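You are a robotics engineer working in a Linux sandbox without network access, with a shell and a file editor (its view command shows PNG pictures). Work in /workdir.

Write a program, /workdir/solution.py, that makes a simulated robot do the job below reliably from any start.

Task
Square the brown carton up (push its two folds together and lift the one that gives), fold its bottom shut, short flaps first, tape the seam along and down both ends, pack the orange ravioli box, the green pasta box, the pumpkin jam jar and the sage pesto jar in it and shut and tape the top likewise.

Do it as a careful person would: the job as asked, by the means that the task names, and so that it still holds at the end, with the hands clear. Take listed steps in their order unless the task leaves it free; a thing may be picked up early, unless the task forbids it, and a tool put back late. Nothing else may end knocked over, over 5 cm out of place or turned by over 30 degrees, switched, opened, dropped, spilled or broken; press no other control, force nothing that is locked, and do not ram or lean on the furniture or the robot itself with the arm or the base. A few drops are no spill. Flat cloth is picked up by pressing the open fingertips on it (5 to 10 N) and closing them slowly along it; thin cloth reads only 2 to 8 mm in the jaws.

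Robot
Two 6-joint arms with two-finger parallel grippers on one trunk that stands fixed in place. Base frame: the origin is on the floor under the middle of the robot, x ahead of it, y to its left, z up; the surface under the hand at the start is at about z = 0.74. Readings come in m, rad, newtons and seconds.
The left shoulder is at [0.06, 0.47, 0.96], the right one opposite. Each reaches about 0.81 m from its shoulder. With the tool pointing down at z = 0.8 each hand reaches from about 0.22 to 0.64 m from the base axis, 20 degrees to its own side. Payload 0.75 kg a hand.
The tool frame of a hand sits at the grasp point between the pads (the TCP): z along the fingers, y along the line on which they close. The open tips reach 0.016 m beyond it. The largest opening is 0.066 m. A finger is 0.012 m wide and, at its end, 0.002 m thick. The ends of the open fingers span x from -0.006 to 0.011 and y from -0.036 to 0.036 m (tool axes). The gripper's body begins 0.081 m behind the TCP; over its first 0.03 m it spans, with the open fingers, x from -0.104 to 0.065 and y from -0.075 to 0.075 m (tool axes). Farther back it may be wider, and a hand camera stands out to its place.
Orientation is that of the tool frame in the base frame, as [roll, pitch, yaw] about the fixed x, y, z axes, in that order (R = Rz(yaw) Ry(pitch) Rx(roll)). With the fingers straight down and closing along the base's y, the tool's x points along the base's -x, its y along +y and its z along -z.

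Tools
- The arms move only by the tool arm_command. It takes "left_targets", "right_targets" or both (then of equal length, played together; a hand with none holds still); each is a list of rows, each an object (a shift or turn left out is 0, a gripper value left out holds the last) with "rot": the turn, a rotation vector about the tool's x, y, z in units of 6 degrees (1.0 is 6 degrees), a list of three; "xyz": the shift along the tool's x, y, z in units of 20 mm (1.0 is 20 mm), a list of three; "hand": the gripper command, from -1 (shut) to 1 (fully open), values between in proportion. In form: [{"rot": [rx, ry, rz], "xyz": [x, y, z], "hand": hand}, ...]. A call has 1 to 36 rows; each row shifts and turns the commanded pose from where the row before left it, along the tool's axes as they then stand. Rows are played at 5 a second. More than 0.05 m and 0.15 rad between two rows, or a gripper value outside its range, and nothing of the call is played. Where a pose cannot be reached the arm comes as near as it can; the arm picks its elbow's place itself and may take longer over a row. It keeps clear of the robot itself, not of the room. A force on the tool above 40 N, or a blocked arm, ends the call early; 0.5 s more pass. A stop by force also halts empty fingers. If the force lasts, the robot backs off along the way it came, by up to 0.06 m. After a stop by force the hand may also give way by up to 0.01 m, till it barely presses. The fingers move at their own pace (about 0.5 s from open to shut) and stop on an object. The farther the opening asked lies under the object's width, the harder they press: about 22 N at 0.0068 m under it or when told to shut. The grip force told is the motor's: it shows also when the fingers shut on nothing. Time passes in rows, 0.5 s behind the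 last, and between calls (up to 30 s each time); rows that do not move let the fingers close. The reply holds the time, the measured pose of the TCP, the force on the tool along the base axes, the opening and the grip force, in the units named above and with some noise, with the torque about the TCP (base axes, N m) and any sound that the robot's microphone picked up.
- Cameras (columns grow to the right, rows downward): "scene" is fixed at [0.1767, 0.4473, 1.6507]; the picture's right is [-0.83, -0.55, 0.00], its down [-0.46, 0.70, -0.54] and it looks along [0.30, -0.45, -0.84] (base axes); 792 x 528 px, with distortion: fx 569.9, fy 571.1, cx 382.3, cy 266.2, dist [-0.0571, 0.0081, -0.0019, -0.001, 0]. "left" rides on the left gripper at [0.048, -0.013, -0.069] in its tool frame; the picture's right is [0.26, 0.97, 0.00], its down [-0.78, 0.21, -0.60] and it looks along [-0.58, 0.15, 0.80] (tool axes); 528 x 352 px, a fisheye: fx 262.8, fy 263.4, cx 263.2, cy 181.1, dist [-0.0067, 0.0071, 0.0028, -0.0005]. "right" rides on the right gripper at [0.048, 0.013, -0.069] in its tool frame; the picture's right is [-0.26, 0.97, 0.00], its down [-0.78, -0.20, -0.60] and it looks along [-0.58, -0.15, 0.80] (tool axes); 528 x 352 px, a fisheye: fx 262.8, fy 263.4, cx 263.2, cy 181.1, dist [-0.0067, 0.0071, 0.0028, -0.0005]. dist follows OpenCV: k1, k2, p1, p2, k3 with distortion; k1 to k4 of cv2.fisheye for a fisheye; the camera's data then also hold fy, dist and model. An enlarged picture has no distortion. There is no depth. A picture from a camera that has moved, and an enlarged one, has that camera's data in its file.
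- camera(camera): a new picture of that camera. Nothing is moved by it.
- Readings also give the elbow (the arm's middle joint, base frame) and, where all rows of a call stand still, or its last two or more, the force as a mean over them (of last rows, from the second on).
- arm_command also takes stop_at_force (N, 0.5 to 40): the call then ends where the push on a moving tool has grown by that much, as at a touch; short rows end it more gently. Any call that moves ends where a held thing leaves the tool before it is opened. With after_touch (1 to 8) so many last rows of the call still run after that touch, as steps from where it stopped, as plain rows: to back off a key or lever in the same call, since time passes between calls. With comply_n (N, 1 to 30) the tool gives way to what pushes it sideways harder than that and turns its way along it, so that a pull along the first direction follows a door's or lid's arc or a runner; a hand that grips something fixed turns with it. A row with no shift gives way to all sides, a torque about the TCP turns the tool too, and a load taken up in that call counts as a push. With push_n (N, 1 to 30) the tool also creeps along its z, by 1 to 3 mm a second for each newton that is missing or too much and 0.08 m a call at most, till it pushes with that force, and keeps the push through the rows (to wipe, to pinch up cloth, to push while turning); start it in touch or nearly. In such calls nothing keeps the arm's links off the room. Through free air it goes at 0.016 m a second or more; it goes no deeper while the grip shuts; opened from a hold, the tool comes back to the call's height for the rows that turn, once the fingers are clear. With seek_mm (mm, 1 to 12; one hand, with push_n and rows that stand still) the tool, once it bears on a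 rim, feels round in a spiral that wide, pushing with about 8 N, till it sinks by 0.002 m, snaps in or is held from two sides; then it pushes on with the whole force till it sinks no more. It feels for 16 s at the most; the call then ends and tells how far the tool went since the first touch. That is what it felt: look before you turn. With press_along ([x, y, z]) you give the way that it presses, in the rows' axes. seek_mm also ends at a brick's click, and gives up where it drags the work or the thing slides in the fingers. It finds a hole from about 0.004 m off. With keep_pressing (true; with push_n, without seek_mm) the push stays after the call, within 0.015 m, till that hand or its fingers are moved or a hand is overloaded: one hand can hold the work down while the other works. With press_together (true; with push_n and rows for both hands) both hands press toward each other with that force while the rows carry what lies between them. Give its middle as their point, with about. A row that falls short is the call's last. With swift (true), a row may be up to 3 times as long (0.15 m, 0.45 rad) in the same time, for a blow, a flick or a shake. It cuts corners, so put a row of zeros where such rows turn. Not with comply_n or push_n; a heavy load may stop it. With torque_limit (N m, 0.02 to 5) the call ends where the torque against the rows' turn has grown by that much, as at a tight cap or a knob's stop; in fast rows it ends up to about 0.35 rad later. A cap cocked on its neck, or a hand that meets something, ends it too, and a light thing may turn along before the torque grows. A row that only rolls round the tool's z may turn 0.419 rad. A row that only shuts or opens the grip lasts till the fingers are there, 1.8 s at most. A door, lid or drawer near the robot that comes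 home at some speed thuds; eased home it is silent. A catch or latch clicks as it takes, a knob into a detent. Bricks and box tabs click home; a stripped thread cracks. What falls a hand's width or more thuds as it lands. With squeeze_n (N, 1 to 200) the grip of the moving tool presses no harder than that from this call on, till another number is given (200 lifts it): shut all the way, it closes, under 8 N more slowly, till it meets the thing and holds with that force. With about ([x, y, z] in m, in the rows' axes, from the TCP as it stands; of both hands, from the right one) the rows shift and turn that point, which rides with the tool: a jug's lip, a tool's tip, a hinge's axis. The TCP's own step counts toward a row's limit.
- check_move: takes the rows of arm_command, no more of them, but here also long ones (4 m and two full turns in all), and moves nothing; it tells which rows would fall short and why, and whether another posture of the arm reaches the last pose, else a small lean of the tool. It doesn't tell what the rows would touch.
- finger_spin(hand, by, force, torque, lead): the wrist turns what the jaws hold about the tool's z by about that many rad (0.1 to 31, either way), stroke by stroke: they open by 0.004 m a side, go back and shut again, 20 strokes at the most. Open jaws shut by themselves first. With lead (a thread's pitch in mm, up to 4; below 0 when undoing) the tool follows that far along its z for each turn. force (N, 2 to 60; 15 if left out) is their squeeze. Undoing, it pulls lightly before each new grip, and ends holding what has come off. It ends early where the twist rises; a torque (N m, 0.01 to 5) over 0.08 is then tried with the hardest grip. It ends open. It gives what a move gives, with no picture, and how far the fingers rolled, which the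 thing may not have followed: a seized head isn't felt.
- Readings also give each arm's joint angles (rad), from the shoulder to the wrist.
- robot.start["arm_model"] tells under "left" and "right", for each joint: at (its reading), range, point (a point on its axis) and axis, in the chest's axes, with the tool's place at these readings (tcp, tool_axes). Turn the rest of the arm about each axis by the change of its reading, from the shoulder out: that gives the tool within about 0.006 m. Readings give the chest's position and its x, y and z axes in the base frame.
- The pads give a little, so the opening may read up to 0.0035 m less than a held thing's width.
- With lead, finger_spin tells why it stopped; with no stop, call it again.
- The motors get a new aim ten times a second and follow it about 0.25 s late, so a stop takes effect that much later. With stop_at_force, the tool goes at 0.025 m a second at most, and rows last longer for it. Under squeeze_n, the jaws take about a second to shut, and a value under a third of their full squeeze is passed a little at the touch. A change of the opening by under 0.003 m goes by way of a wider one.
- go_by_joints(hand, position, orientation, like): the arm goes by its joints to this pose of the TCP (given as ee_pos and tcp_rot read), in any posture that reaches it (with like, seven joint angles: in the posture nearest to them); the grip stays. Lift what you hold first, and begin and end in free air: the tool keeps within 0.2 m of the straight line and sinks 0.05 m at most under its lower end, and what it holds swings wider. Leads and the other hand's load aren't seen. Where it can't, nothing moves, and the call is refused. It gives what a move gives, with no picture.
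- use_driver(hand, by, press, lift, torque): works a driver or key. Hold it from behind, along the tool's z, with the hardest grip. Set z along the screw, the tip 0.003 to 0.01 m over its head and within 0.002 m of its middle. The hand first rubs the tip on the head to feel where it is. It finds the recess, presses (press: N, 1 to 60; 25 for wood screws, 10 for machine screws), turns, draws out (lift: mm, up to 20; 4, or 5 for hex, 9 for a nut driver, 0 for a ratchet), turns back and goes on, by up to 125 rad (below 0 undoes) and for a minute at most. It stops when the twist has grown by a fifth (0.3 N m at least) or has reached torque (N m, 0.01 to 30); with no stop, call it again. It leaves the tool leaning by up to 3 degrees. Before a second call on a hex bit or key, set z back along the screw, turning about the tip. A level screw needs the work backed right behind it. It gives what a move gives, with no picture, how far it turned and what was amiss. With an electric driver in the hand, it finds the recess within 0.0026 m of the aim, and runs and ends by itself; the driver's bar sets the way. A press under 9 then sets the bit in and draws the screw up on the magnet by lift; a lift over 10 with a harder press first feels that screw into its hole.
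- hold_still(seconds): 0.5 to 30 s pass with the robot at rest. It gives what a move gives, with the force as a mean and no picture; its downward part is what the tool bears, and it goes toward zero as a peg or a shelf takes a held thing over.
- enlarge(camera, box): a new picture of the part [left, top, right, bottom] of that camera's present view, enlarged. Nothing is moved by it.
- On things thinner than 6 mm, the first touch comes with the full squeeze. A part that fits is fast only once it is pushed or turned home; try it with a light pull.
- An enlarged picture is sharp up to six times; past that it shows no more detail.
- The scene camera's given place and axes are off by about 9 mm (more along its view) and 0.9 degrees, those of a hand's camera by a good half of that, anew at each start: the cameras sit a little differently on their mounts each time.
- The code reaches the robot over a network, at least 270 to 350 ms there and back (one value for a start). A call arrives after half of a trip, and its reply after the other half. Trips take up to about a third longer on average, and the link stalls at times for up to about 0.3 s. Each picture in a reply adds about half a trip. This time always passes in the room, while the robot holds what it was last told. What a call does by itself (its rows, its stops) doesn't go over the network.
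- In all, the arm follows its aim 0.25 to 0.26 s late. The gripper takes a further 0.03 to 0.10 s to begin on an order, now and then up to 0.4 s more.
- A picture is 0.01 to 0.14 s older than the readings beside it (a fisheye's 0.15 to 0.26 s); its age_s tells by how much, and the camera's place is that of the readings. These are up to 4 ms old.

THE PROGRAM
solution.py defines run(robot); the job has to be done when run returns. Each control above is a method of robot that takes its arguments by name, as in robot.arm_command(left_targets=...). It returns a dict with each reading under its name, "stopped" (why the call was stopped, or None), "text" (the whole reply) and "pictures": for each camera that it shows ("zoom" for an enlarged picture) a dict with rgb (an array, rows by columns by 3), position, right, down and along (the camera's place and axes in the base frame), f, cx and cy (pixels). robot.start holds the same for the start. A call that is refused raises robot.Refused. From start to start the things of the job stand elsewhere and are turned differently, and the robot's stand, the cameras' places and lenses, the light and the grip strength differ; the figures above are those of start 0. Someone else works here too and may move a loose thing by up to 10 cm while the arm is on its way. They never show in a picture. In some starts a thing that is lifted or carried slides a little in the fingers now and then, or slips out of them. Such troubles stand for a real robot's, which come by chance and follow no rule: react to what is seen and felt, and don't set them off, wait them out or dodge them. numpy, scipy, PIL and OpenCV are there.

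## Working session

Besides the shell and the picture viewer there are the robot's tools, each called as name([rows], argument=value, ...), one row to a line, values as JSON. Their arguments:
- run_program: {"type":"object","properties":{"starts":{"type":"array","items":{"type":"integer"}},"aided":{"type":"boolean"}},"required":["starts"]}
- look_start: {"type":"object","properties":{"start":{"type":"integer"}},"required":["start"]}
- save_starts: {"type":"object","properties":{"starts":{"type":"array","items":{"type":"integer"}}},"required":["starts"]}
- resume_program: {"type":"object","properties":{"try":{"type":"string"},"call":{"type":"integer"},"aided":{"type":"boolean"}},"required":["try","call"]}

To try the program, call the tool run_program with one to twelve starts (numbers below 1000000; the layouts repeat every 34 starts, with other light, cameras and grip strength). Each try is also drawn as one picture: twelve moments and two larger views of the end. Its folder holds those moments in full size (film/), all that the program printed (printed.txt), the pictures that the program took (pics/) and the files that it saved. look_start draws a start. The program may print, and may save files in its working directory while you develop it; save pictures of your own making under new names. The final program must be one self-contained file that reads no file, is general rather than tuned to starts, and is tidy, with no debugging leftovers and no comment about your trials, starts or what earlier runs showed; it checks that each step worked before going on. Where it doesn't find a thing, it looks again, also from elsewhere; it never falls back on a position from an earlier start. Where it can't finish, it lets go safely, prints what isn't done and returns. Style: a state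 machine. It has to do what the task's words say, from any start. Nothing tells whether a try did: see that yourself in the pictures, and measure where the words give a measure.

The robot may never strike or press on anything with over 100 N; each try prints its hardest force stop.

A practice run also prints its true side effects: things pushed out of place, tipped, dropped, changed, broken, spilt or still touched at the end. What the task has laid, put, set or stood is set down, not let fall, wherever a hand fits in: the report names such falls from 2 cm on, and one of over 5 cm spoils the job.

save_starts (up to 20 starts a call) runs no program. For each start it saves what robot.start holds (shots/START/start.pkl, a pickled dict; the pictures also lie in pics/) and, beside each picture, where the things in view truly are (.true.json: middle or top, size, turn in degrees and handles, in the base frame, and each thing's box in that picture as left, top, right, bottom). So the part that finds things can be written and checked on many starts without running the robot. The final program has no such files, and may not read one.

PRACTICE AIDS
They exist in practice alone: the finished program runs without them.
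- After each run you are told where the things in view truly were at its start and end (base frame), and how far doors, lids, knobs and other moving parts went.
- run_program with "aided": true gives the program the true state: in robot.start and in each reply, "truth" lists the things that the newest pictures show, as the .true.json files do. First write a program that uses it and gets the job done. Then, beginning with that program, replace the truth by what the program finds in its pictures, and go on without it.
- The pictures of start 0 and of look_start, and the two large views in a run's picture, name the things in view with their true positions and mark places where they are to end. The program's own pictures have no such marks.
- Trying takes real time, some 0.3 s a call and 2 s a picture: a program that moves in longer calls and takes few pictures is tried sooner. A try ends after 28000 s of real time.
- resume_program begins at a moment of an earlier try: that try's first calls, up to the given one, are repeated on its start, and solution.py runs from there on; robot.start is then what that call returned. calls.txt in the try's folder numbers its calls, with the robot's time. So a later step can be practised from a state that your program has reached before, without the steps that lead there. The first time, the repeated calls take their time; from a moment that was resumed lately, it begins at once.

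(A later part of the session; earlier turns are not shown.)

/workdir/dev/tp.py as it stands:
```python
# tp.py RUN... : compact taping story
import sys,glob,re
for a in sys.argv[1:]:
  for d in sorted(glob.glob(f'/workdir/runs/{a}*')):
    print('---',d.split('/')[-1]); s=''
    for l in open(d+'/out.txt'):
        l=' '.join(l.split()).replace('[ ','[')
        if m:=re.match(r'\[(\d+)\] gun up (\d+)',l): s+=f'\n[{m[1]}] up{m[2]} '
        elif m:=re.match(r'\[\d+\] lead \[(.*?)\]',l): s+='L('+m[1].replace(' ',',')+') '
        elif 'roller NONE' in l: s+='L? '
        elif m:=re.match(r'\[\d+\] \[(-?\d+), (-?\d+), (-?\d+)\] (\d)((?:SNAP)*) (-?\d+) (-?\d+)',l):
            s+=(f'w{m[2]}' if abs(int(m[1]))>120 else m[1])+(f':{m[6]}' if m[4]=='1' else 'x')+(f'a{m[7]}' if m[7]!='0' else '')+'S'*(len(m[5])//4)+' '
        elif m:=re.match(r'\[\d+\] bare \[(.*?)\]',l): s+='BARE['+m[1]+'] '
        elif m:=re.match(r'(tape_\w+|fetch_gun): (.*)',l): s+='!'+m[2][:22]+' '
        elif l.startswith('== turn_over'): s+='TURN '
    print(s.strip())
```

```bash
cd /workdir; for d in runs/065*; do echo "${d: -2} $(grep -h '^Done\|^Not done\|TIMEOUT\|CRASH' $d/out.txt | cut -c1-90 | tr '\n' ' ') $(grep '^== ' $d/out.txt | tail -1 | awk '{print $NF}') | $(grep -h '^[a-z_]*: ' $d/out.txt | cut -c1-52 | uniq -c | tr -s ' ' | tr '\n' ';' | cut -c1-330)"; done; python3 dev/tp.py 065 | sed 's/w-42x w-42xa15 w-42xa-15 w-25x w-25xa15 w-25xa-15 w-9x w-9xa15 w-9xa-15/W9X/; s/ -\?[0-9]*:-\?[0-9]*S\?//g' | cut -c1-230
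```

```text
35 Done.  2366r | 
40 Not done: its top is not shut and taped  2324r |  1 line_up: the carton is not to be seen; 1 fold_far_flap: a long flap jams; 10 line_up: something is in a hand's way;
44 Done.  2656r | 
45 Not done: the tape gun is not back in its place  2333r |  4 straighten_gun: the tape gun is not to be seen; 1 straighten_gun: no success with laying the tape gun ;
49 Done.  2533r | 
51 Not done: the orange ravioli box is not packed; the green pasta box is not packed; the pum  1538r |  1 next_good: no success with the orange ravioli box;
53 Done.  2677r |  1 fold_far_flap: a long flap jams;
55 TIMEOUT  3768r |  6 review: the carton is not to be seen; 1 tape_start: no tape sticks to the first end wall; 1 tape_start: no tape sticks to the flaps;
60 Done.  2389r |  1 pack: the orange ravioli box slipped out; 1 pack: the green pasta box slipped out;
71 Done.  3273r |  1 fetch_gun: the tape gun is not held right; 1 fold_far_flap: a long flap jams;
77 Not done: its top is not shut and taped  2366r |  1 bring_near: something is in a hand's way; 1 fold_far_flap: the far flap is not shut; 10 line_up: something is in a hand's way;
90 Done.  2394r | 
--- 065_start35
[238] up22 L(1,0,-11) w-42:-15 w-25:-21 w-9:-18 L(5,0,1) L(8,0,-2) L(10,0,1) w-11:16 w-27:25 w-43:25 BARE[] TURN 
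[736] up22 L(12,0,-17) L(2,0,-14) w-42x w-42xa15 w-42:-24a-15 w-25:-21S w-9xS L(21,0,3) L(17,0,-3) L(19,0,5) w-11:16S w-27:22S w-43:22S BARE[]
--- 065_start40
[225] up22 L(2,0,3) w-42:-6 w-25:-3 w-9x L(3,0,2) L(5,0,-2) -16x L(9,0,0) w-11x w-11xa18 w-11xa-16 w-27x w-27:-26a18S w-43xS w-43xa18S w-43xa-16S BARE[128] 
[541] up22 L(-3,0,4) L(-25,0,-1) L(-7,0,-3) L(-8,0,-3) 112x 112xa14 112xa-14 w-11:-2 w-27x w-27:-17a18 BARE[] TURN
--- 065_start44
[214] up22 L(19,0,14) L(18,0,16) w-42:6 w-25:3 w-9x L(12,0,6) L(15,0,-2) L(14,0,-1) 68x 68xa14 68xa-14 w-11xS w-11xa18S w-11xa-16S w-27xS w-27:-17a18S w-43xS w-43xa18S w-43xa-16S BARE[40] 
[524] up22 L(7,0,12) L(-6,0,-4) L(-4,0,-9) L(-6,0,-8) BARE[] TURN 
[871] up22 L(20,0,0) L(20,0,0) w-42:12 w-25:9 w-9x L(6,0,-9) L(1,0,-10) L(-13,0,-3) w-11x w-11xa18 w-11xa-16 w-27x w-27:-20a18 w-43:-20S BARE[]
--- 065_start45
[194] up22 L(7,0,4) w-42:-6 w-25:-6 w-9:-6 L(9,0,2) L(12,0,-4) L(9,0,2) w-11:13 w-27:16 w-43:1 BARE[] TURN 
[709] up22 L(-21,0,-3) L(-26,0,5) w-42x w-42:-9a15 w-25:-6 w-9:-9 L(-11,0,2) L(-10,0,2) L(-11,0,5) w-11x w-11xa18 w-11:-17a-16 w-27:-8 w-43:1
--- 065_start49
[207] up22 L(17,0,1) w-42:6 w-25:9 w-9:6 L(13,0,4) L(12,0,0) L(11,0,1) 92x 112x w-11:4S w-27:10S w-43:7S BARE[80 100] 
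[382] up22 L(13,0,3) L(9,0,2) L(7,0,1) L(5,0,0) 92x 92xa14 92xa-14 w-11:4 BARE[] TURN 
[845] up22 L(13,0,-5) w-42:6 w-25:15 w-9:12 L(5,0,-1) L(-1,0,-5) L(-4,0,-4) 68x 68xa14 68xa-14 w-11:4 w-27:1 w-43:4 BARE[]
--- 065_start51
[230] up22 L(-3,0,4) w-42:-3 w-25:-6 w-9:-6 L(-1,0,2) L(1,0,0) L(4,0,-6) 92x 112x w-11x w-11xa18 w-11:-5a-16 w-27:-2 w-43x BARE[] TURN
--- 065_start53
[236] up22 L(15,0,15) L(16,0,16) w-42x w-42xa15 w-42xa-15 w-25x w-25xa15 w-25xa-15 w-9:-12 L(1,0,-8) -94xS L(-7,0,-12) -42xS L(-9,0,-10) 92xS w-11xS w-11xa18S w-11xa-16S w-27xS w-27xa18SS w-27:-26a-16SS w-43:-23SS BARE[] TURN 
[970] up22 L(14,0,10) w-42:-6 w-25:-3S w-9:-6S L(-6,0,-13)SS L(-12,0,-18)SS L(-15,0,-13)SSSSS w-11xSS w-11xa18SS w-11:-20a-16SS w-27:-11SS w-43:-17SS BARE[]
--- 065_start55
[402] up22 L(0,0,27) L(-12,0,28) W9X !no tape sticks to the  
[669] up22 L(-10,0,3) W9X L(7,0,-5) -94x -68x L(7,0,1) -42x -16x !no tape sticks to the  
[1040] up22 L(-12,0,24) L(-13,0,27) W9X L(3,0,-17) -94x -68x L(34,0,-10) -42x L(38,0,-17) 12x 12xa14 12xa-14 40x 40xa14 40xa-14S 68xS 68xa14S 68xa-14S 92xS 92xa14S 92xa-14S 112xS 112xa14S 112xa-14S w-11xS w-11xa18S w-11xa-16S w-27
[1788] up22 L(-7,0,11) w-42x w-42xa15 w-42xa-15 w-25x w-25:-6a15 w-9:-15 L(1,0,3) L(-6,0,1) -16x L(10,0,4) w-11xS w-11xa18S w-11xa-16S w-27:-2S w-43:1S
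--- 065_start60
[177] up22 L(16,0,2) w-42:-3 w-25:-6 w-9:-6 L(14,0,4) L(12,0,-1) L(13,0,0) 12x 12xa14 12xa-14 92x 92xa14a-14 w-11:19 w-27:19 w-43:19 BARE[] TURN 
[754] up22 L(7,0,-4) w-42:3 w-25:0 w-9:0 L(3,0,1) L(1,0,-3) L(-2,0,5) 92x 112x w-11:19 w-27:22 w-43:22 BARE[]
--- 065_start71
[208] up0 !the tape gun is not he 
[301] up22 L(-10,0,17) L(-9,0,17) w-42x w-42xa15 w-42xa-15 w-25x w-25:-6a15 w-9:-6 L(-11,0,4) L(-14,0,-1) L(-16,0,2) w-11x w-11xa18 w-11xa-16 w-27:-5 w-43:-5 BARE[] TURN 
[971] up22 L(-2,0,17) w-42x w-42:-24a15 w-25:-21S w-9xS L(-41,0,1) -94xS -68xS L(-14,0,13)SS L(-26,0,13) 12xSSa14SSSSS 112xSS w-11xSS w-11:-14a18SS w-27xSS w-27xa18SS w-27xa-16SS w-43xSS w-43xa18SS w-43xa-16SS BARE[-100 128 146] 
[1319] up22 L(-6,0,8) w-9x w-9:-3a15 L(-13,0,-5) L(-16,0,-6) L(-25,0,-4) w-11:-8S w-27:1S w-43:-17S BARE[]
--- 065_start77
[222] up22 L(-2,0,10) w-42:3 w-25:0 w-9:0 L(-14,0,0) L(-16,0,-5) L(-28,0,2) 40x 40xa14 40xa-14 112xS w-11xS w-11xa18S w-11xa-16S w-27:-17S w-43:-23S BARE[40] 
[473] up22 L(-19,0,8) L(-14,0,8) L(-21,0,-4) L(-25,0,-4) L(-23,0,-5) BARE[] TURN
--- 065_start90
[194] up22 L(-8,0,12) w-42:6 w-25:9 w-9:0 L(-14,0,-2) L(-14,0,-5) L(-14,0,-3) w-11x w-11xa18 w-11:-14a-16 w-27:-26 w-43x BARE[] TURN 
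[746] up22 L(5,0,4) w-42:3 w-25:3 w-9:6 L(-13,0,-11) L(-15,0,-9) L(-16,0,-5) 112x w-11x w-11xa18 w-11:-17a-16 w-27:-11 w-43:-14 BARE[]
```

```bash
cd /workdir; wc -l src/*.py; cat src/d_job.py
```

```text
   517 src/a_base.py
   432 src/b_eyes.py
   122 src/b_look.py
   190 src/c_moves.py
   918 src/d_job.py
  2179 total


# ----------------------------------------------------------------------------------------- the job

PINCH = HEIGHT / 2 + FLAP - 0.034           # from the carton's middle to where a flap is pinched
PIVOT = 0.026                               # from the middle of an end wall toward the top, where it balances
WALL = HALF + ROLLER                        # from the carton's middle to the roller on an end wall
SETBACKS = 12                               # after so many, the job is given up
BERTHS = {"orange ravioli box": (0.003, 0.066, -4, 22), "green pasta box": (0.003, -0.066, -4, 22),
          "pumpkin jam jar": (0.034, 0, 6, 0), "sage pesto jar": (-0.028, 0, -14, 0)}     # across, along, lean, tilt


class Job:
    """The state machine. Each state is a method that returns the name of the next one, or None at the end."""

    def __init__(self, robot):
        self.rig = Rig(robot)
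        self.left, self.right = self.rig.arms
        self.eyes = Eyes(self.rig)
        self.state = "survey"
        self.box = None                     # the carton, as it was last seen or is now expected
        self.suspects = []                  # what else it may look like after the last step
        self.board = self.edge = self.spot = None       # the gift board, the table's near edge, the place for taping
        self.goods, self.good = {}, None    # those that wait to be packed, and the one that is due
        self.held = None                    # the hand that holds this one, and where it took it
        self.slipped = set()                # the goods that have fallen from a hand
        self.gun = self.home = None         # where the tape gun lies, None once it is taken up, and where it belongs
        self.way = 1                        # which way the wrist is rolled over to take the gun
        self.lead = NONE                    # by how much the gun's roller is off its reading
        self.bare = TAPE_WAY                # where tape is still wanted
        self.twist = 0.0                    # by how much the right jaws turn a flap that they grip
        self.spring = {1: 4.0, -1: 4.0}     # by how much the corners spring back, either way
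        self.tries = Counter()
        self.setbacks = 0
        self.faults = []

    def step(self):
        try:
            self.state = getattr(self, self.state)()
        except (Trouble, self.rig.robot.Refused) as trouble:
            print(f"{self.state}: {trouble}")
            self.setbacks += 1
            self.state = "recover" if self.setbacks < SETBACKS + 4 else "report"

    def retry(self, what, limit):
        """Count an attempt at something, in the carton's present stance; how many there were before."""
        key = what, self.box and self.box.stance
        self.tries[key] += 1
        if self.tries[key] > limit:
            self.setbacks = max(self.setbacks, SETBACKS)
            raise Trouble(f"no success with {what}")
        return self.tries[key] - 1

    def park(self, *arms):
        """Bring some hands, or both, to rest. What they lag there says nothing of other postures."""
        arms = arms or self.rig.arms
        self.rig.rise(CLEAR, arms)
        self.rig.enter([resting(arm) if arm in arms else None for arm in self.rig.arms])
        for arm in arms:
            arm.sag = np.zeros(6)

    def find_carton(self, arms=None):
        self.box = self.eyes.carton([self.box, *self.suspects], arms, 40 if self.suspects else 20)
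        self.suspects = []
        return self.box

    def home_in(self, arm, thing, grasp, see, distances):
        """Near a thing with the hand at grasp(thing), and see(sight, thing) at each distance; None unless it stays put."""
        for distance in distances:
            aim = grasp(thing)
            self.rig.reach(self.rig.only(arm, aim.moved(-distance * aim.axes[:, 2])), pace=0.025)
            before, thing = thing, see(self.eyes.close_look(arm), thing)
            if thing is None or not thing.near(before, 0.04, 25):
                return None
        return thing if thing.near(before, 0.012, 8) else None

    # Keeping track

    def survey(self):
        self.eyes.calibrate()
        box = self.eyes.carton([Carton(Place([0.4, -0.2, 0], 0), LYING, 2)], turns=30)
        self.board, self.goods = self.eyes.board(list(BERTHS))
        self.gun = self.eyes.gun(Place([0.42, -0.52, 0], 0), 60)
        self.edge = min(0.31, box.middle[0] - 0.15)
        self.box, self.spot = box, choose_spot(self.board, self.edge)
        return "draw_near"

    def review(self):
        """Go on from what the carton now looks like."""
        if self.home and not (self.gun and self.gun.near(self.home, 0.028, 16)):
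            return "straighten_gun"
        box = self.find_carton()
        if box.stance == LYING:
            return "stand_up" if box.corner > 67 else "square_up" if box.corner > 30 else "draw_near"
        if box.stance == UPRIGHT and self.goods:
            return "next_good" if box.flaps[1] < -42 else "spread_flap"
        self.bare = self.eyes.bare(box) if box.taped else TAPE_WAY
        if self.bare and self.tries["taping", box.stance] < 4:
            return "line_up"
        if not box.taped:
            raise Trouble("the tape does not hold the flaps")
        if self.bare:
            self.faults.append(f"the tape on the {'bottom' if box.stance == ON_FLAPS else 'top'} has gaps")
        return "turn_over" if box.stance == ON_FLAPS else "finish"

    def recover(self):
        """Put back what a hand holds, and get both hands clear."""
        rig = self.rig
        if self.home and not self.gun and self.holds(self.right, 0.012):
            return "return_gun"
        if self.held and self.holds(self.held[0], 0.025):
            arm, grasp = self.held
            rig.rise(0.99, [arm])
            rig.travel(*[rig.only(arm, aim) for aim in (raised([grasp], 0.99)[0], grasp.moved(0.02 * Z))], learn=1.0)
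            rig.go(rig.only(arm, grasp), pace=SLOW)
        self.held = None
        for arm in rig.arms:
            arm.restart()
            arm.work_at(TIP)
            rig.grip(arm, min(OPEN, arm.opening + 0.03))
        rig.go([arm.aim.moved(0.02 * (Z - arm.axes[:, 2])) for arm in rig.arms], pace=SLOW)
        self.park()
        return "report" if self.setbacks >= SETBACKS else "review" if self.box else "survey"

    def holds(self, arm, width):
        """Whether shut jaws stay wider than a width."""
        self.rig.grip(arm, 0.0, 3)
        return arm.opening > width

    def finish(self):
        self.park()
        return "report"

    def report(self):
        stance, taped = (self.box.stance, self.box.taped) if self.box else (LYING, False)
        undone = [*["the carton is not squared up"] * (stance == LYING and not taped),
                  *["its bottom is not shut and taped"] * (stance != UPRIGHT and not taped),
                  *[f"the {name} is not packed" for name in (self.goods if self.box else BERTHS)],
                  *["its top is not shut and taped"] * (stance != UPRIGHT or not taped),
                  *["the tape gun is not back in its place"] * bool(self.home and not self.gun), *self.faults]
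        print("Not done: " + "; ".join(undone) if undone else "Done.")

    # Squaring the carton up

    def draw_near(self):
        """Slide the flat carton to where both hands reach its folds with ease."""
        rig, flat = self.rig, self.box
        goal = choose_flat_place(rig, flat, self.board, self.goods.values(), self.gun, self.edge)
        self.note("goal", goal.middle - flat.middle, goal.yaw - flat.yaw)
        if not flat.near(goal, 0.005, 1):
            above = on_flat(flat, 0.02)
            rig.enter(raised(above, 0.92), above, on_flat(goal, 0))
            rig.reach(above, pace=0.025)
            rig.bear(on_flat(flat, 0), 9)
            ups = [arm.point[2] - aim.point[2] for arm, aim in zip(rig.arms, on_flat(flat, 0))]
            rig.insist(lambda s: [aim.moved(Z * up, -6 * Z) for aim, up in zip(on_flat(flat.toward(goal, s), 0), ups)],
                       2, 0.01, learn=0)
            rig.go(on_flat(goal, 0.03), learn=1.0)
            self.box, self.suspects = goal, [Carton(goal, LYING, 2)] * int(flat.corner > 8)
            self.find_carton()
        return "square_up"

    def square_up(self):
        """The left hand is the stop; the right one pushes its fold toward it, and both bend the corners far over."""
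        rig, box = self.rig, self.box
        margin, lean = ((0.018, 21), (0.022, 17), (0.026, 24))[self.retry("squaring up", 12) % 3]
        fold = at_height(box.point(0, (LENGTH + WIDTH * cos(box.corner)) / 2), TABLE)
        right = on_folds(fold, box.v, box.corner, 0, 0)[1]
        beside = Aim(fold + margin * box.v + 0.014 * Z, leaning(box.v, lean), opening=0.04), right.moved(-margin * box.v)
        beside = raised(beside, TABLE + 0.014)
        self.suspects = [Carton(box, LYING, corner) for corner in (2, 26, 62)]
        rig.enter(raised(beside, 0.92), beside)
        rig.reach(lifted(beside, 0.025), pace=0.025)
        rig.reach(beside)
        if box.corner < 12:
            fold, angle = self.crack(beside)
        else:
            rig.bear((beside[0].moved(-0.012 * Z), None), 8.5)
            fold, angle = self.left.point, box.corner
        if angle is None or not self.crease(fold, angle):
            rig.go([arm.aim.moved(0.03 * arm.side * box.v + 0.01 * Z) for arm in rig.arms], pace=SLOW)
        return "review"

    def crack(self, beside):
        """Push the flat carton's folds together and lift the right one; the left fold, and the angle it gave by."""
        rig, v = self.rig, self.box.v
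        if not rig.bear(lifted(beside, -0.012), 8.5):
            return None, None
        left, right = (Aim(arm.point, aim.axes) for arm, aim in zip(rig.arms, beside))
        floor = right.point[2]
        rig.go((left.moved(NONE, -5 * Z), right.moved(0.006 * Z)), pace=SLOW)
        rig.reach((None, right.moved(0.0038 * Z)), within=0.002)
        right = right.moved(v * ((left.point - right.point) @ v - 0.378) + 0.0038 * Z)
        for _ in range(3):
            rig.go((None, right.moved(-0.008 * v)), pace=SLOW, learn=0.7)
            rig.go((None, right.moved(NONE, 5 * v)), pace=SLOW, learn=0.7)
            self.note("planted", self.right.point[2] - floor, (self.left.point - self.right.point) @ v)
            if abs(self.right.point[2] - floor - 0.004) < 0.002:
                break
        rig.go((left.moved(NONE, -6 * v - 9 * Z), right.moved(NONE, 14 * v)), pace=SLOW)
        rig.go((None, right.moved(NONE, 20 * v)), pace=SLOW)
        self.note("span", self.left.point - left.point, self.right.point - right.point, self.left.force, self.right.force)
        span = (self.left.point - self.right.point) @ v
        right = right.moved(v * ((self.right.point - right.point) @ v))

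        def lifting(height, push):
            point = right.point + Z * height + v * (span - np.sqrt(span ** 2 - height ** 2))
            return None, Aim(point, right.axes, push * unit(left.point - point))

        def given():
            return span - norm(self.left.point - self.right.point)
        if self.left.point[2] < left.point[2] + 0.003 and rig.go(*[lifting(up, 25) for up in (0, 0.03, 0.06, 0.095)], pace=0.004):
            self.note("given", given(), self.left.force, self.right.force)
            for push in (32, 39):
                if given() < 0.022:
                    rig.go(lifting(0.1, push), pace=0.004)
                    self.note("more", given(), self.left.force, self.right.force)
            if 0.013 < given() < 0.037 and self.left.point[2] < left.point[2] + 0.006:
                return at_height(self.left.point, left.point[2] + 0.001), corner_at(LENGTH + WIDTH - given())
            rig.go((left, lifting(0.05, 14)[1]), pace=SLOW)
        rig.go(*[(left, lifting(0.005, push)[1]) for push in (10, -10)], pace=SLOW)
        return None, None

    def crease(self, fold, angle):
        """Bend the corners far past square and keep them there, so that they spring back to about square."""
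        rig, v = self.rig, self.box.v

        def opening(s):
            now = mix(angle, 138, s)
            return on_folds(fold, v, now, 62 * ramp(now, 58, 138), mix(5, 3, ramp(now, 70, 100)))

        def easing(s):
            left, right = on_folds(fold, v, mix(138, 96, s), mix(62, 12, s), 2 * (1 - s))
            return left, right.moved(Z * 0.014 * ramp(s, 0.3, 1), right.force)
        if not (rig.go(opening(0), pace=SLOW) and rig.follow(lambda s: opening(0.55 * s), 0.012)
                and rig.insist(lambda s: opening(0.55 + 0.45 * s), 2, 0.012, learn=0.5)):
            return False
        self.note("deep", norm(self.left.point - self.right.point))
        rig.wait(100)
        rig.insist(easing, 3, 0.01, learn=0.5)
        self.note("eased", self.left.force, self.right.force)
        rig.go((self.left.aim.moved(0.018 * v - 0.004 * Z), None), pace=0.004)
        rig.go((self.left.aim.moved(0.02 * v + 0.03 * Z), self.right.aim.moved(-0.03 * v + 0.01 * Z)), pace=SLOW)
        rig.go((self.left.aim.moved(0.02 * v + 0.04 * Z), self.right.aim.moved(-0.02 * v + 0.04 * Z)), learn=1.0)
        self.box = Carton(Place(fold - v * (HALF + 0.02), self.box.yaw), LYING, 78)
        self.suspects = [Carton(self.box, LYING, 42)]
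        return True

    def stand_up(self):
        """Lift the lying carton by its upper near flap, and stand it on its far end."""
        rig, box = self.rig, self.box
        goal = (Carton(choose_packing_place(self.home, self.board, self.edge), UPRIGHT, box.corner) if box.taped
                else Carton(Place(self.spot.middle - 0.015 * Y + 0.01 * X, 15), ON_FLAPS, box.corner))
        top = WIDTH * sin(box.corner) + CARD
        grasp = Place(at_height(box.point(-PINCH, -WIDTH / 2 * cos(box.corner)), TABLE + top), box.yaw)
        end = Place(goal.point(WIDTH / 2, 0, PINCH), goal.yaw)

        def swung(s, slant):
            tilt = mix(15, 95, s)
            slope = min(tilt - 6, 56)
            diagonal = (end.middle[2] - TABLE) * sin(slope) + mix(top, WIDTH + CARD, ramp(s, 0, 0.4)) * cos(slope)
            height = max(top + 0.018, diagonal + 0.02 * ramp(s, 0.1, 0.6))
            place = Place(at_height(mix(grasp.middle, end.middle, s), TABLE + height), mix(box.yaw, end.yaw, ramp(s, 0.5, 1)))
            return by_flap(place, tilt, slant)
        up = max((0.002, -0.012, 0.017)[self.retry("standing the carton up", 6) % 3], 0.891 - grasp.middle[2])
        slant = max(range(0, 31, 6), key=lambda slant: self.right.room([swung(s, slant)[1] for s in np.linspace(0, 1, 9)]))
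        before = by_flap(Place(grasp.point(-0.057, 0, up + 0.013), box.yaw), 15, slant, OPEN)
        rig.enter(lifted(before, 0.1), before, *samples(lambda s: swung(s, slant)))
        rig.reach(before, pace=0.025)
        rig.reach(by_flap(Place(grasp.point(up=up), box.yaw), 15, slant, OPEN))
< truncated lines 278-649 >
...tween two fingertips, and roll both hands half a turn."""
        rig = self.rig
        self.retry("turning the carton over", 4)
        goal = choose_packing_place(self.home, self.board, self.edge)
        self.slide(self.box.at(goal))
        box = self.box
        first, last = Place(box.point(up=-PIVOT), box.yaw), Place(goal.point(up=PIVOT - 0.002), goal.yaw)

        def rolled(s, gap, force=SQUEEZE):
            place, high = first.toward(last, ramp(s, 0.15, 0.85)), min(ramp(s, 0, 0.15), 1 - ramp(s, 0.85, 1))
            return on_pivots(Place(at_height(place.middle, mix(place.middle[2], 0.91, high)), place.yaw),
                             180 * ramp(s, 0.1, 0.87), gap, force)
        wide = rolled(0, 0.03, 0)
        self.park()
        rig.enter(raised(rolled(0, 0.07, 0), 0.9), wide, *samples(lambda s: rolled(s, 0), 24))
        rig.reach(wide, rolled(0, 0.018, 0), pace=0.025)
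        rig.go(rolled(0, 0, 0), rolled(0, -0.003), pace=SLOW)
        gap = (self.left.point - self.right.point) @ box.v / 2 - HALF - 0.001
        self.note("clamped", gap, self.left.force, self.right.force)
        self.box = Carton(goal, UPRIGHT, 180 - box.corner)
        self.suspects = [box, Carton(goal, LYING, self.box.corner, taped=True)]
        for part in range(4):
            if not rig.follow(lambda s: rolled((part + s) / 4, gap), 0.012, learn=0.6):
                raise Trouble("turning stopped")
            self.note("rolled", norm(self.left.point - self.right.point))
        rig.go(rolled(1, gap, 0), rolled(1, gap + 0.025, 0), pace=SLOW, learn=1.0)
        self.park()
        return "review"

    # Packing

    def spread_flap(self):
        """Bend the far flap outward, far over if the hand is to get into the carton; the left holds the near one."""
        rig, box = self.rig, self.box
        self.retry("spreading the far flap", 5)
        first, last = -box.flaps[1] - 5, 105 if box.stance == UPRIGHT and self.goods else 25
        start = in_long_flaps(box, -box.flaps[0], -CARD / 2)[0].opened(OPEN), in_long_flaps(box, first, 0.018)[1]
        rig.enter(raised(start), start, (start[0], in_long_flaps(box, last, 0)[1]))
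        rig.reach(lifted(start, 0.04), start, pace=0.025)
        rig.grip(self.left, 0.0, 4)
        rig.insist(lambda s: (None, in_long_flaps(box, mix(first, last, ramp(s, 0.1, 1)), mix(0.018, 0.002, ramp(s, 0, 0.2)))[1]),
                   4, 0.009)
        self.note("spread")
        rig.wait(6)
        rig.follow(lambda s: (None, in_long_flaps(box, last * mix(1, 0.45, s), 0.002 + 0.02 * s * s)[1]), 0.012, learn=1.0)
        rig.grip(self.left, 0.04)
        box.flaps[1] = 0.55 * (box.flaps[1] - last)
        return "review"

    def others(self):
        """The goods that wait for their turn."""
        return [good for name, good in self.goods.items() if name != self.good.name]

    def obstacles(self):
        return [carton_solid(self.box), *map(good_solid, self.others())]

    def next_good(self):
        name, self.good = next(iter(self.goods.items()))
        again = self.retry(f"the {name}", 9)
        guesses = [Good(name, self.good.middle, self.good.yaw, tipped).standing(self.board)
                   for tipped in (False, True)[:1 + (name in self.slipped and not self.good.round)]]
        try:
            good = self.eyes.good(self.left if self.good.middle[1] > -0.2 else self.right, guesses, self.obstacles())
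        except Trouble:
            if name not in self.slipped or np.any(np.abs(self.box.local(self.good.middle)[:2]) > [WIDTH, HALF + 0.02]):
                raise
            self.faults.append(f"the {self.goods.pop(name).name} fell into the carton")
            return "review"
        self.good = self.goods[name] = good.standing(self.board)
        return "pack" if packing_grasp(self.right, self.good, self.box)[0] < 0.03 + 0.015 * max(0, again - 2) else "bring_near"

    def pick(self, arm, planned):
        """Grip the good that is due, with a grasp planned for where it was seen; the grasp, or None if it was missed."""
        rig, seen = self.rig, self.good
        rig.rise(CLEAR)
        self.park(self.left if arm is self.right else self.right)
        rig.enter(rig.only(arm, raised([planned.moved(-0.1 * planned.axes[:, 2])], 0.99)[0]), rig.only(arm, planned))
        good = self.home_in(arm, seen, lambda good: planned.carried(seen, good),
                            lambda sight, last: self.eyes.good_in(sight, last, 20, self.obstacles()), (0.1, 0.045))
        if good is None:
            return None
        grasp, self.good = planned.carried(seen, good), good
        for _ in range(3):
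            rig.reach(rig.only(arm, grasp.moved(-0.03 * grasp.axes[:, 2])), within=0.002)
            rig.go(rig.only(arm, grasp), pace=SLOW)
            twist = arm.torque @ arm.axes[:, 0]
            if (grasp.point - arm.point) @ arm.axes[:, 2] < 0.012 or abs(twist) < 0.4:
                break
            self.note("landed", twist)
            rig.go(rig.only(arm, grasp.moved(-0.034 * grasp.axes[:, 2])), pace=SLOW)
            grasp = grasp.moved(-0.007 * np.sign(twist) * grasp.axes[:, 1])     # toward the finger that came down on it
        else:
            return None
        rig.grip(arm, 0.0, 5)
        self.note("gripped", arm.opening)
        if abs(arm.opening - good.size[1]) > 0.007:
            rig.grip(arm, OPEN)
            return None
        self.held = arm, grasp.opened(None)
        return self.held[1]

    def carry(self, *aims, **options):
        """Move the held good through some aims. A stop may be a false reading, or the good may have slipped out."""
        arm, good = self.held[0], self.good
        for way in (aims, aims[-1:]):
            if self.rig.go(*[self.rig.only(arm, aim) for aim in way], **options) and arm.opening > 0.025:
                return
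            if not self.holds(arm, 0.025):
                self.goods[good.name] = good.at(Place(arm.point, good.yaw))
                self.slipped.add(good.name)
                raise Trouble(f"the {good.name} slipped out")
        raise Trouble(f"something is in the way of the {good.name}")

    def bring_near(self):
        """The left hand sets the good down where the right one gets at it."""
        rig, left = self.rig, self.left
        grasp = self.pick(left, fetching_grasp(left, self.good, self.box)[1])
        if grasp:
            goal = choose_relay(rig, self.good, grasp, self.others(), self.box, self.board, self.edge)
            release = grasp.carried(self.good, goal)
            self.note("relay", goal.middle, goal.yaw)
            self.carry(grasp.moved(0.075 * Z), learn=1.0)
            self.carry(release.moved(0.08 * Z), learn=1.0)
            self.carry(release.moved(0.02 * Z), learn=1.0)
            rig.go((release.moved(-0.002 * Z), None), pace=0.004)
            rig.grip(left, OPEN)
            self.held, self.goods[goal.name] = None, goal
            rig.go((left.aim.moved(-0.05 * left.aim.axes[:, 2]), None), learn=1.0)
        return "next_good"

    def pack(self):
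        rig, right = self.rig, self.right
        grasp = self.pick(right, packing_grasp(right, self.good, self.box)[1])
        if not grasp:
            return "next_good"
        berth = in_carton(self.box, self.good, *BERTHS[self.good.name])
        entry = berth.moved(-self.box.v * self.box.local(berth.point - 0.09 * berth.axes[:, 2])[1])
        above = raised([entry], 0.99)[0]
        self.carry(raised([grasp], 0.99)[0], learn=1.0)
        if not rig.swing((None, right.solve(above, right.planned))):
            self.carry(right.aim)
        self.carry(above.moved(-0.03 * Z), learn=1.0)
        self.note("above")
        self.carry(entry.moved(0.015 * Z), pace=0.01)
        rig.go((None, berth.moved(0.008 * Z)), (None, berth), pace=0.01)
        self.note("in")
        rig.grip(right, OPEN)
        self.held = None
        del self.goods[self.good.name]
        rig.go((None, berth.moved(-0.04 * berth.axes[:, 2])), (None, entry.moved(0.07 * Z)), pace=0.01, learn=1.0)
        self.note("out")
        return "review"


# ------------------------------------------------------------------------------------- choices

def outline(place, half_u, half_v):
    return np.array([place.point(a * half_u, b * half_v) for a, b in ((1, 1), (-1, 1), (-1, -1), (1, -1))])


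def gap_between(one, other):
    """Width of the widest strip along a side that parts two rectangles; below zero where they overlap."""
    normals = [unit(level(corners[0] - corners[k])) for corners in (one, other) for k in (1, 3)]
    return max(max((one @ n).min() - (other @ n).max(), (other @ n).min() - (one @ n).max()) for n in normals)


def gun_stretch(box):
    """How far the right arm has to stretch to tape both end walls."""
    arm = Arm("right")
    arm.work = HELD_ROLLER
    return max(arm.stretch(with_gun(box, *station)) for station in ((-WALL - 0.02, 0.02, -55), (WALL + 0.03, 0, 68)))


def choose_spot(board, edge):
    """Where to shut and tape the carton: off the board, on the table, and with both its ends in the gun's reach."""
    def cost(spot):
        gap = gap_between(outline(spot, WIDTH / 2 + CARD, HALF), outline(board, 0.1, 0.15))
        x, y = spot.middle[:2]
        return norm([x - 0.355, y + 0.15 + 0.4 * (x - 0.35)]) + 10 * max(0, 0.02 - gap) + 5 * max(0, edge + 0.085 - x)
    return min((Place([x, y, TABLE], 43.5 - 75 * (x - 0.35) + 100 * (y + 0.15))
                for x in np.arange(0.335, 0.42, 0.01) for y in np.arange(-0.22, -0.12, 0.005)), key=cost)


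def choose_flat_place(rig, flat, board, goods, gun, edge):
    """The nearest place for the flat carton at which both hands get at its folds, and it can rise past the robot."""
    board = outline(board, 0.1, 0.15)
    goods = [outline(good, *good.size[:2] / 2) for good in goods]
    gun = [outline(Place(gun.point(*GUN_ROLL), gun.yaw), ROLL, ROLL), outline(Place(gun.point(0, -0.03), gun.yaw), 0.154, 0.033)]

    def reach(place):
        left = rig.left.stretch(Aim(at_height(place.point(0, 0.2), TABLE), leaning(place.v, 24)))
        right = rig.right.stretch(Aim(at_height(place.point(0, -0.2), TABLE), leaning(-place.v, 21)))
        return (norm(place.middle - flat.middle) + 0.002 * abs(place.yaw - flat.yaw) + 5 * max(0, left - 0.54)
                + 2 * max(0, 0.29 - right) + 0.015 * max(0, place.yaw - 18) + 3 * max(0, edge + 0.07 - place.middle[0])
                + 6 * max(0, 0.19 - outline(place, 0.126, 0.185)[:, 0].min()))

    def cost(place):
        carton = outline(place, 0.126, 0.185)
        tip, left, right = (outline(Place(place.point(0, along), place.yaw), *half) for along, half in (
            (0.185, (0.02, 0.02)), (0.23, (0.04, 0.045)), (-0.225, (0.04, 0.04))))
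        return (reach(place) + 6 * max(0, 0.02 - gap_between(carton, board), 0.015 - gap_between(tip, board))
                + 4 * max(0, *[0.004 - gap_between(left, good) for good in goods])
                + 6 * max(0, *[0.008 - gap_between(room, part) for room in (carton, right) for part in gun]))
    others = [Place(flat.middle + [x, y, 0], flat.yaw + yaw) for x in np.arange(-0.09, 0.061, 0.015)
              for y in np.arange(-0.075, 0.121, 0.015) for yaw in range(-24, 31, 6)]
    best = min(sorted(others, key=reach)[:600], key=cost)
    return flat.at(best) if cost(best) < cost(flat) - 0.04 else flat


def choose_packing_place(gun, board, edge):
    """Where to fill the carton: square to both hands, and far enough right to leave room beside it."""
    def cost(place):
        carton = outline(place, WIDTH / 2 + CARD, HALF)
        return (norm(level(place.middle - [0.385, -0.215, 0])) + 5 * max(0, edge + 0.075 - place.middle[0])
                + 10 * max(0, 0.035 - gap_between(carton, outline(gun, 0.154, 0.063)))
                + 10 * max(0, 0.03 - gap_between(carton, outline(board, 0.1, 0.15))))
    return min((Place([x, y, UPRIGHT], 8) for x in np.arange(0.365, 0.43, 0.01) for y in np.arange(-0.235, -0.12, 0.01)),
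               key=cost)


def crowding(aim, box):
    """How far a hand comes into the room that the open carton needs."""
    points = box.local(hand_corners(aim))
    across = WIDTH / 2 + 0.02 + FLAP * (points[:, 2] > 0) * (points[:, 0] > 0)
    inside = np.minimum(across - np.abs(points[:, 0]), HALF + 0.02 - np.abs(points[:, 1]))
    return max(0, inside.max())


def grip_sides(arm, good):
    """The level directions to which the hand's camera may point when it grips a good."""
    if good.round:
        return [turn(Z, yaw) @ unit(level(arm.shoulder - good.middle)) for yaw in (0, 30, -30)]
    return [good.u, -good.u]


def packing_grasp(arm, good, box):
    """What speaks against the right hand's taking a good as it stands, and the best grasp."""
    def cost(aim):
        roll = abs(arm.postures(aim)[0][5])
        return 10 * max(0, arm.stretch(aim) - 0.59) + 2 * crowding(aim, box) + 0.003 * roll + max(0, roll - 2.6)
    best = min((on_good(good, side, 0) for side in grip_sides(arm, good)), key=cost)
    return cost(best), best


def fetching_grasp(arm, good, box):
    """What speaks against a hand's fetching a good, and its grasp: as upright as its reach and the carton allow."""
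    def cost(option):
        side, lean, sideways = option
        aim = on_good(good, *option)
        return (max(0, arm.stretch(aim) - 0.575) + 2 * crowding(aim, box) + 0.00005 * lean + 0.0003 * abs(sideways)
                + 0.00004 * sideways ** 2 - 0.002 * side @ unit(arm.shoulder - good.middle))
    best = min(((side, lean, sideways) for side in grip_sides(arm, good) for lean in range(0, 41, 5)
                for sideways in range(-28, 29, 4)), key=cost)
    return cost(best), on_good(good, *best)


def choose_relay(rig, good, grasp, others, box, board, edge):
    """The good at a free place that both hands reach."""
    def cost(goal):
        release = grasp.carried(good, goal)
        corners = outline(goal, *good.size[:2] / 2)
        clear_of_rim = max(gap_between(corners, outline(board, 0.1, 0.15)),
                           ([0.1, 0.15] - np.abs(board.local(corners)[:, :2])).min())
        nearest = min([gap_between(corners, outline(other, *other.size[:2] / 2)) for other in others] + [1])
        return (3 * max(0, rig.right.stretch(on_good(goal, -Y, 0)) - 0.565) + packing_grasp(rig.right, goal, box)[0]
                + 4 * max(0, rig.left.stretch(release) - 0.575) + 4 * crowding(release, box)
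                + 0.8 * max(0, 0.012 - clear_of_rim) + 6 * max(0, 0.035 - nearest)
                + 6 * max(0, edge + 0.04 - goal.middle[0]) + 0.05 * abs(goal.middle[0] - 0.36)
                + 0.02 * max(0, abs(rig.left.postures(release)[0][5]) - 1.2))
    return min((good.at(Place([x, y, 0], good.yaw + spin)).standing(board) for x in np.arange(0.28, 0.43, 0.02)
                for y in np.arange(-0.03, 0.11, 0.02) for spin in range(-90, 91, 30)), key=cost)


def run(robot):
    job = Job(robot)
    while job.state:
        job.step()
```

```bash
cd /workdir; ls runs 2>/dev/null | tail -3; ls; cat o; cat dev/final.py; cat mk
```

```text
065_start71
065_start77
065_start90
__pycache__
dev
mk
o
pics
runs
shots
solution.py
src
src_061
src_0614
src_063
src_064
start0
tmp
#!/bin/bash
# o RUN [from-pattern] [lines] [width]
for d in runs/$1*; do echo "--- $d"; tr -s ' ' < $d/out.txt | sed 's/\[ /[/g; s/\. / /g; s/\.\]/]/g; s/ e \[.*//; s/the force on the tool passed its limit at//; s/(the readings.*//; s/stopped in //' | awk -v p="${2:-.}" '$0~p{f=1} f' | grep -v "survey done\|draw_near done\|goal .0 0 0\|^ ! [0-9]* ..heard: rip.. $" | cut -c1-${4:-130} | head -${3:-30}; done
#!/usr/bin/env python3
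import re,py_compile
s=''.join(open(f'/workdir/src/{f}.py').read() for f in('a_base','b_look','b_eyes','c_moves','d_job'))
s=''.join(l for l in s.splitlines(True) if not re.match(r'\s*(self\.note\(|self\.dbg =)',l))
open('/workdir/solution.py','w').write(s); py_compile.compile('/workdir/solution.py',doraise=True); print(len(s.splitlines()),'lines')
#!/usr/bin/env python3
# mk [-r RUN STATE[:k]] [-s STOP] [-j JUMP] [-w watch,states] [-t] extra files...
import sys,glob,pickle,py_compile,os,base64
os.chdir('/workdir'); a=sys.argv[1:]; head=''; eyes='src/b_eyes.py'
while a and a[0].startswith('-'):
    o=a.pop(0)
    if o=='-r':
        run=sorted(glob.glob(f'runs/{a.pop(0)}*'))[-1]; name,_,k=a.pop(0).partition(':')
        n,st,m=[s for s in pickle.load(open(run+'/log.pkl','rb'))['snap'] if s[1]==name][int(k or 0)]
        head+=f'RESUME={base64.b64encode(m)!r}\n'; print('resume',run,'call',n); open('tmp/resume','w').write(f'{run} {n}')
    if o=='-s': head+=f'STOP={a.pop(0)!r}\n'
    if o=='-j': head+=f'JUMP={a.pop(0)!r}\n'
    if o=='-w': head+=f'WATCH={a.pop(0).split(",")!r}\n'
    if o=='-t': eyes='dev/truth_eyes.py'
open('solution.py','w').write(''.join(open(f).read() for f in['src/a_base.py','src/b_look.py',eyes,'src/c_moves.py','src/d_job.py','dev/aid.py']+a)+head)
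py_compile.compile('solution.py',doraise=True)
```

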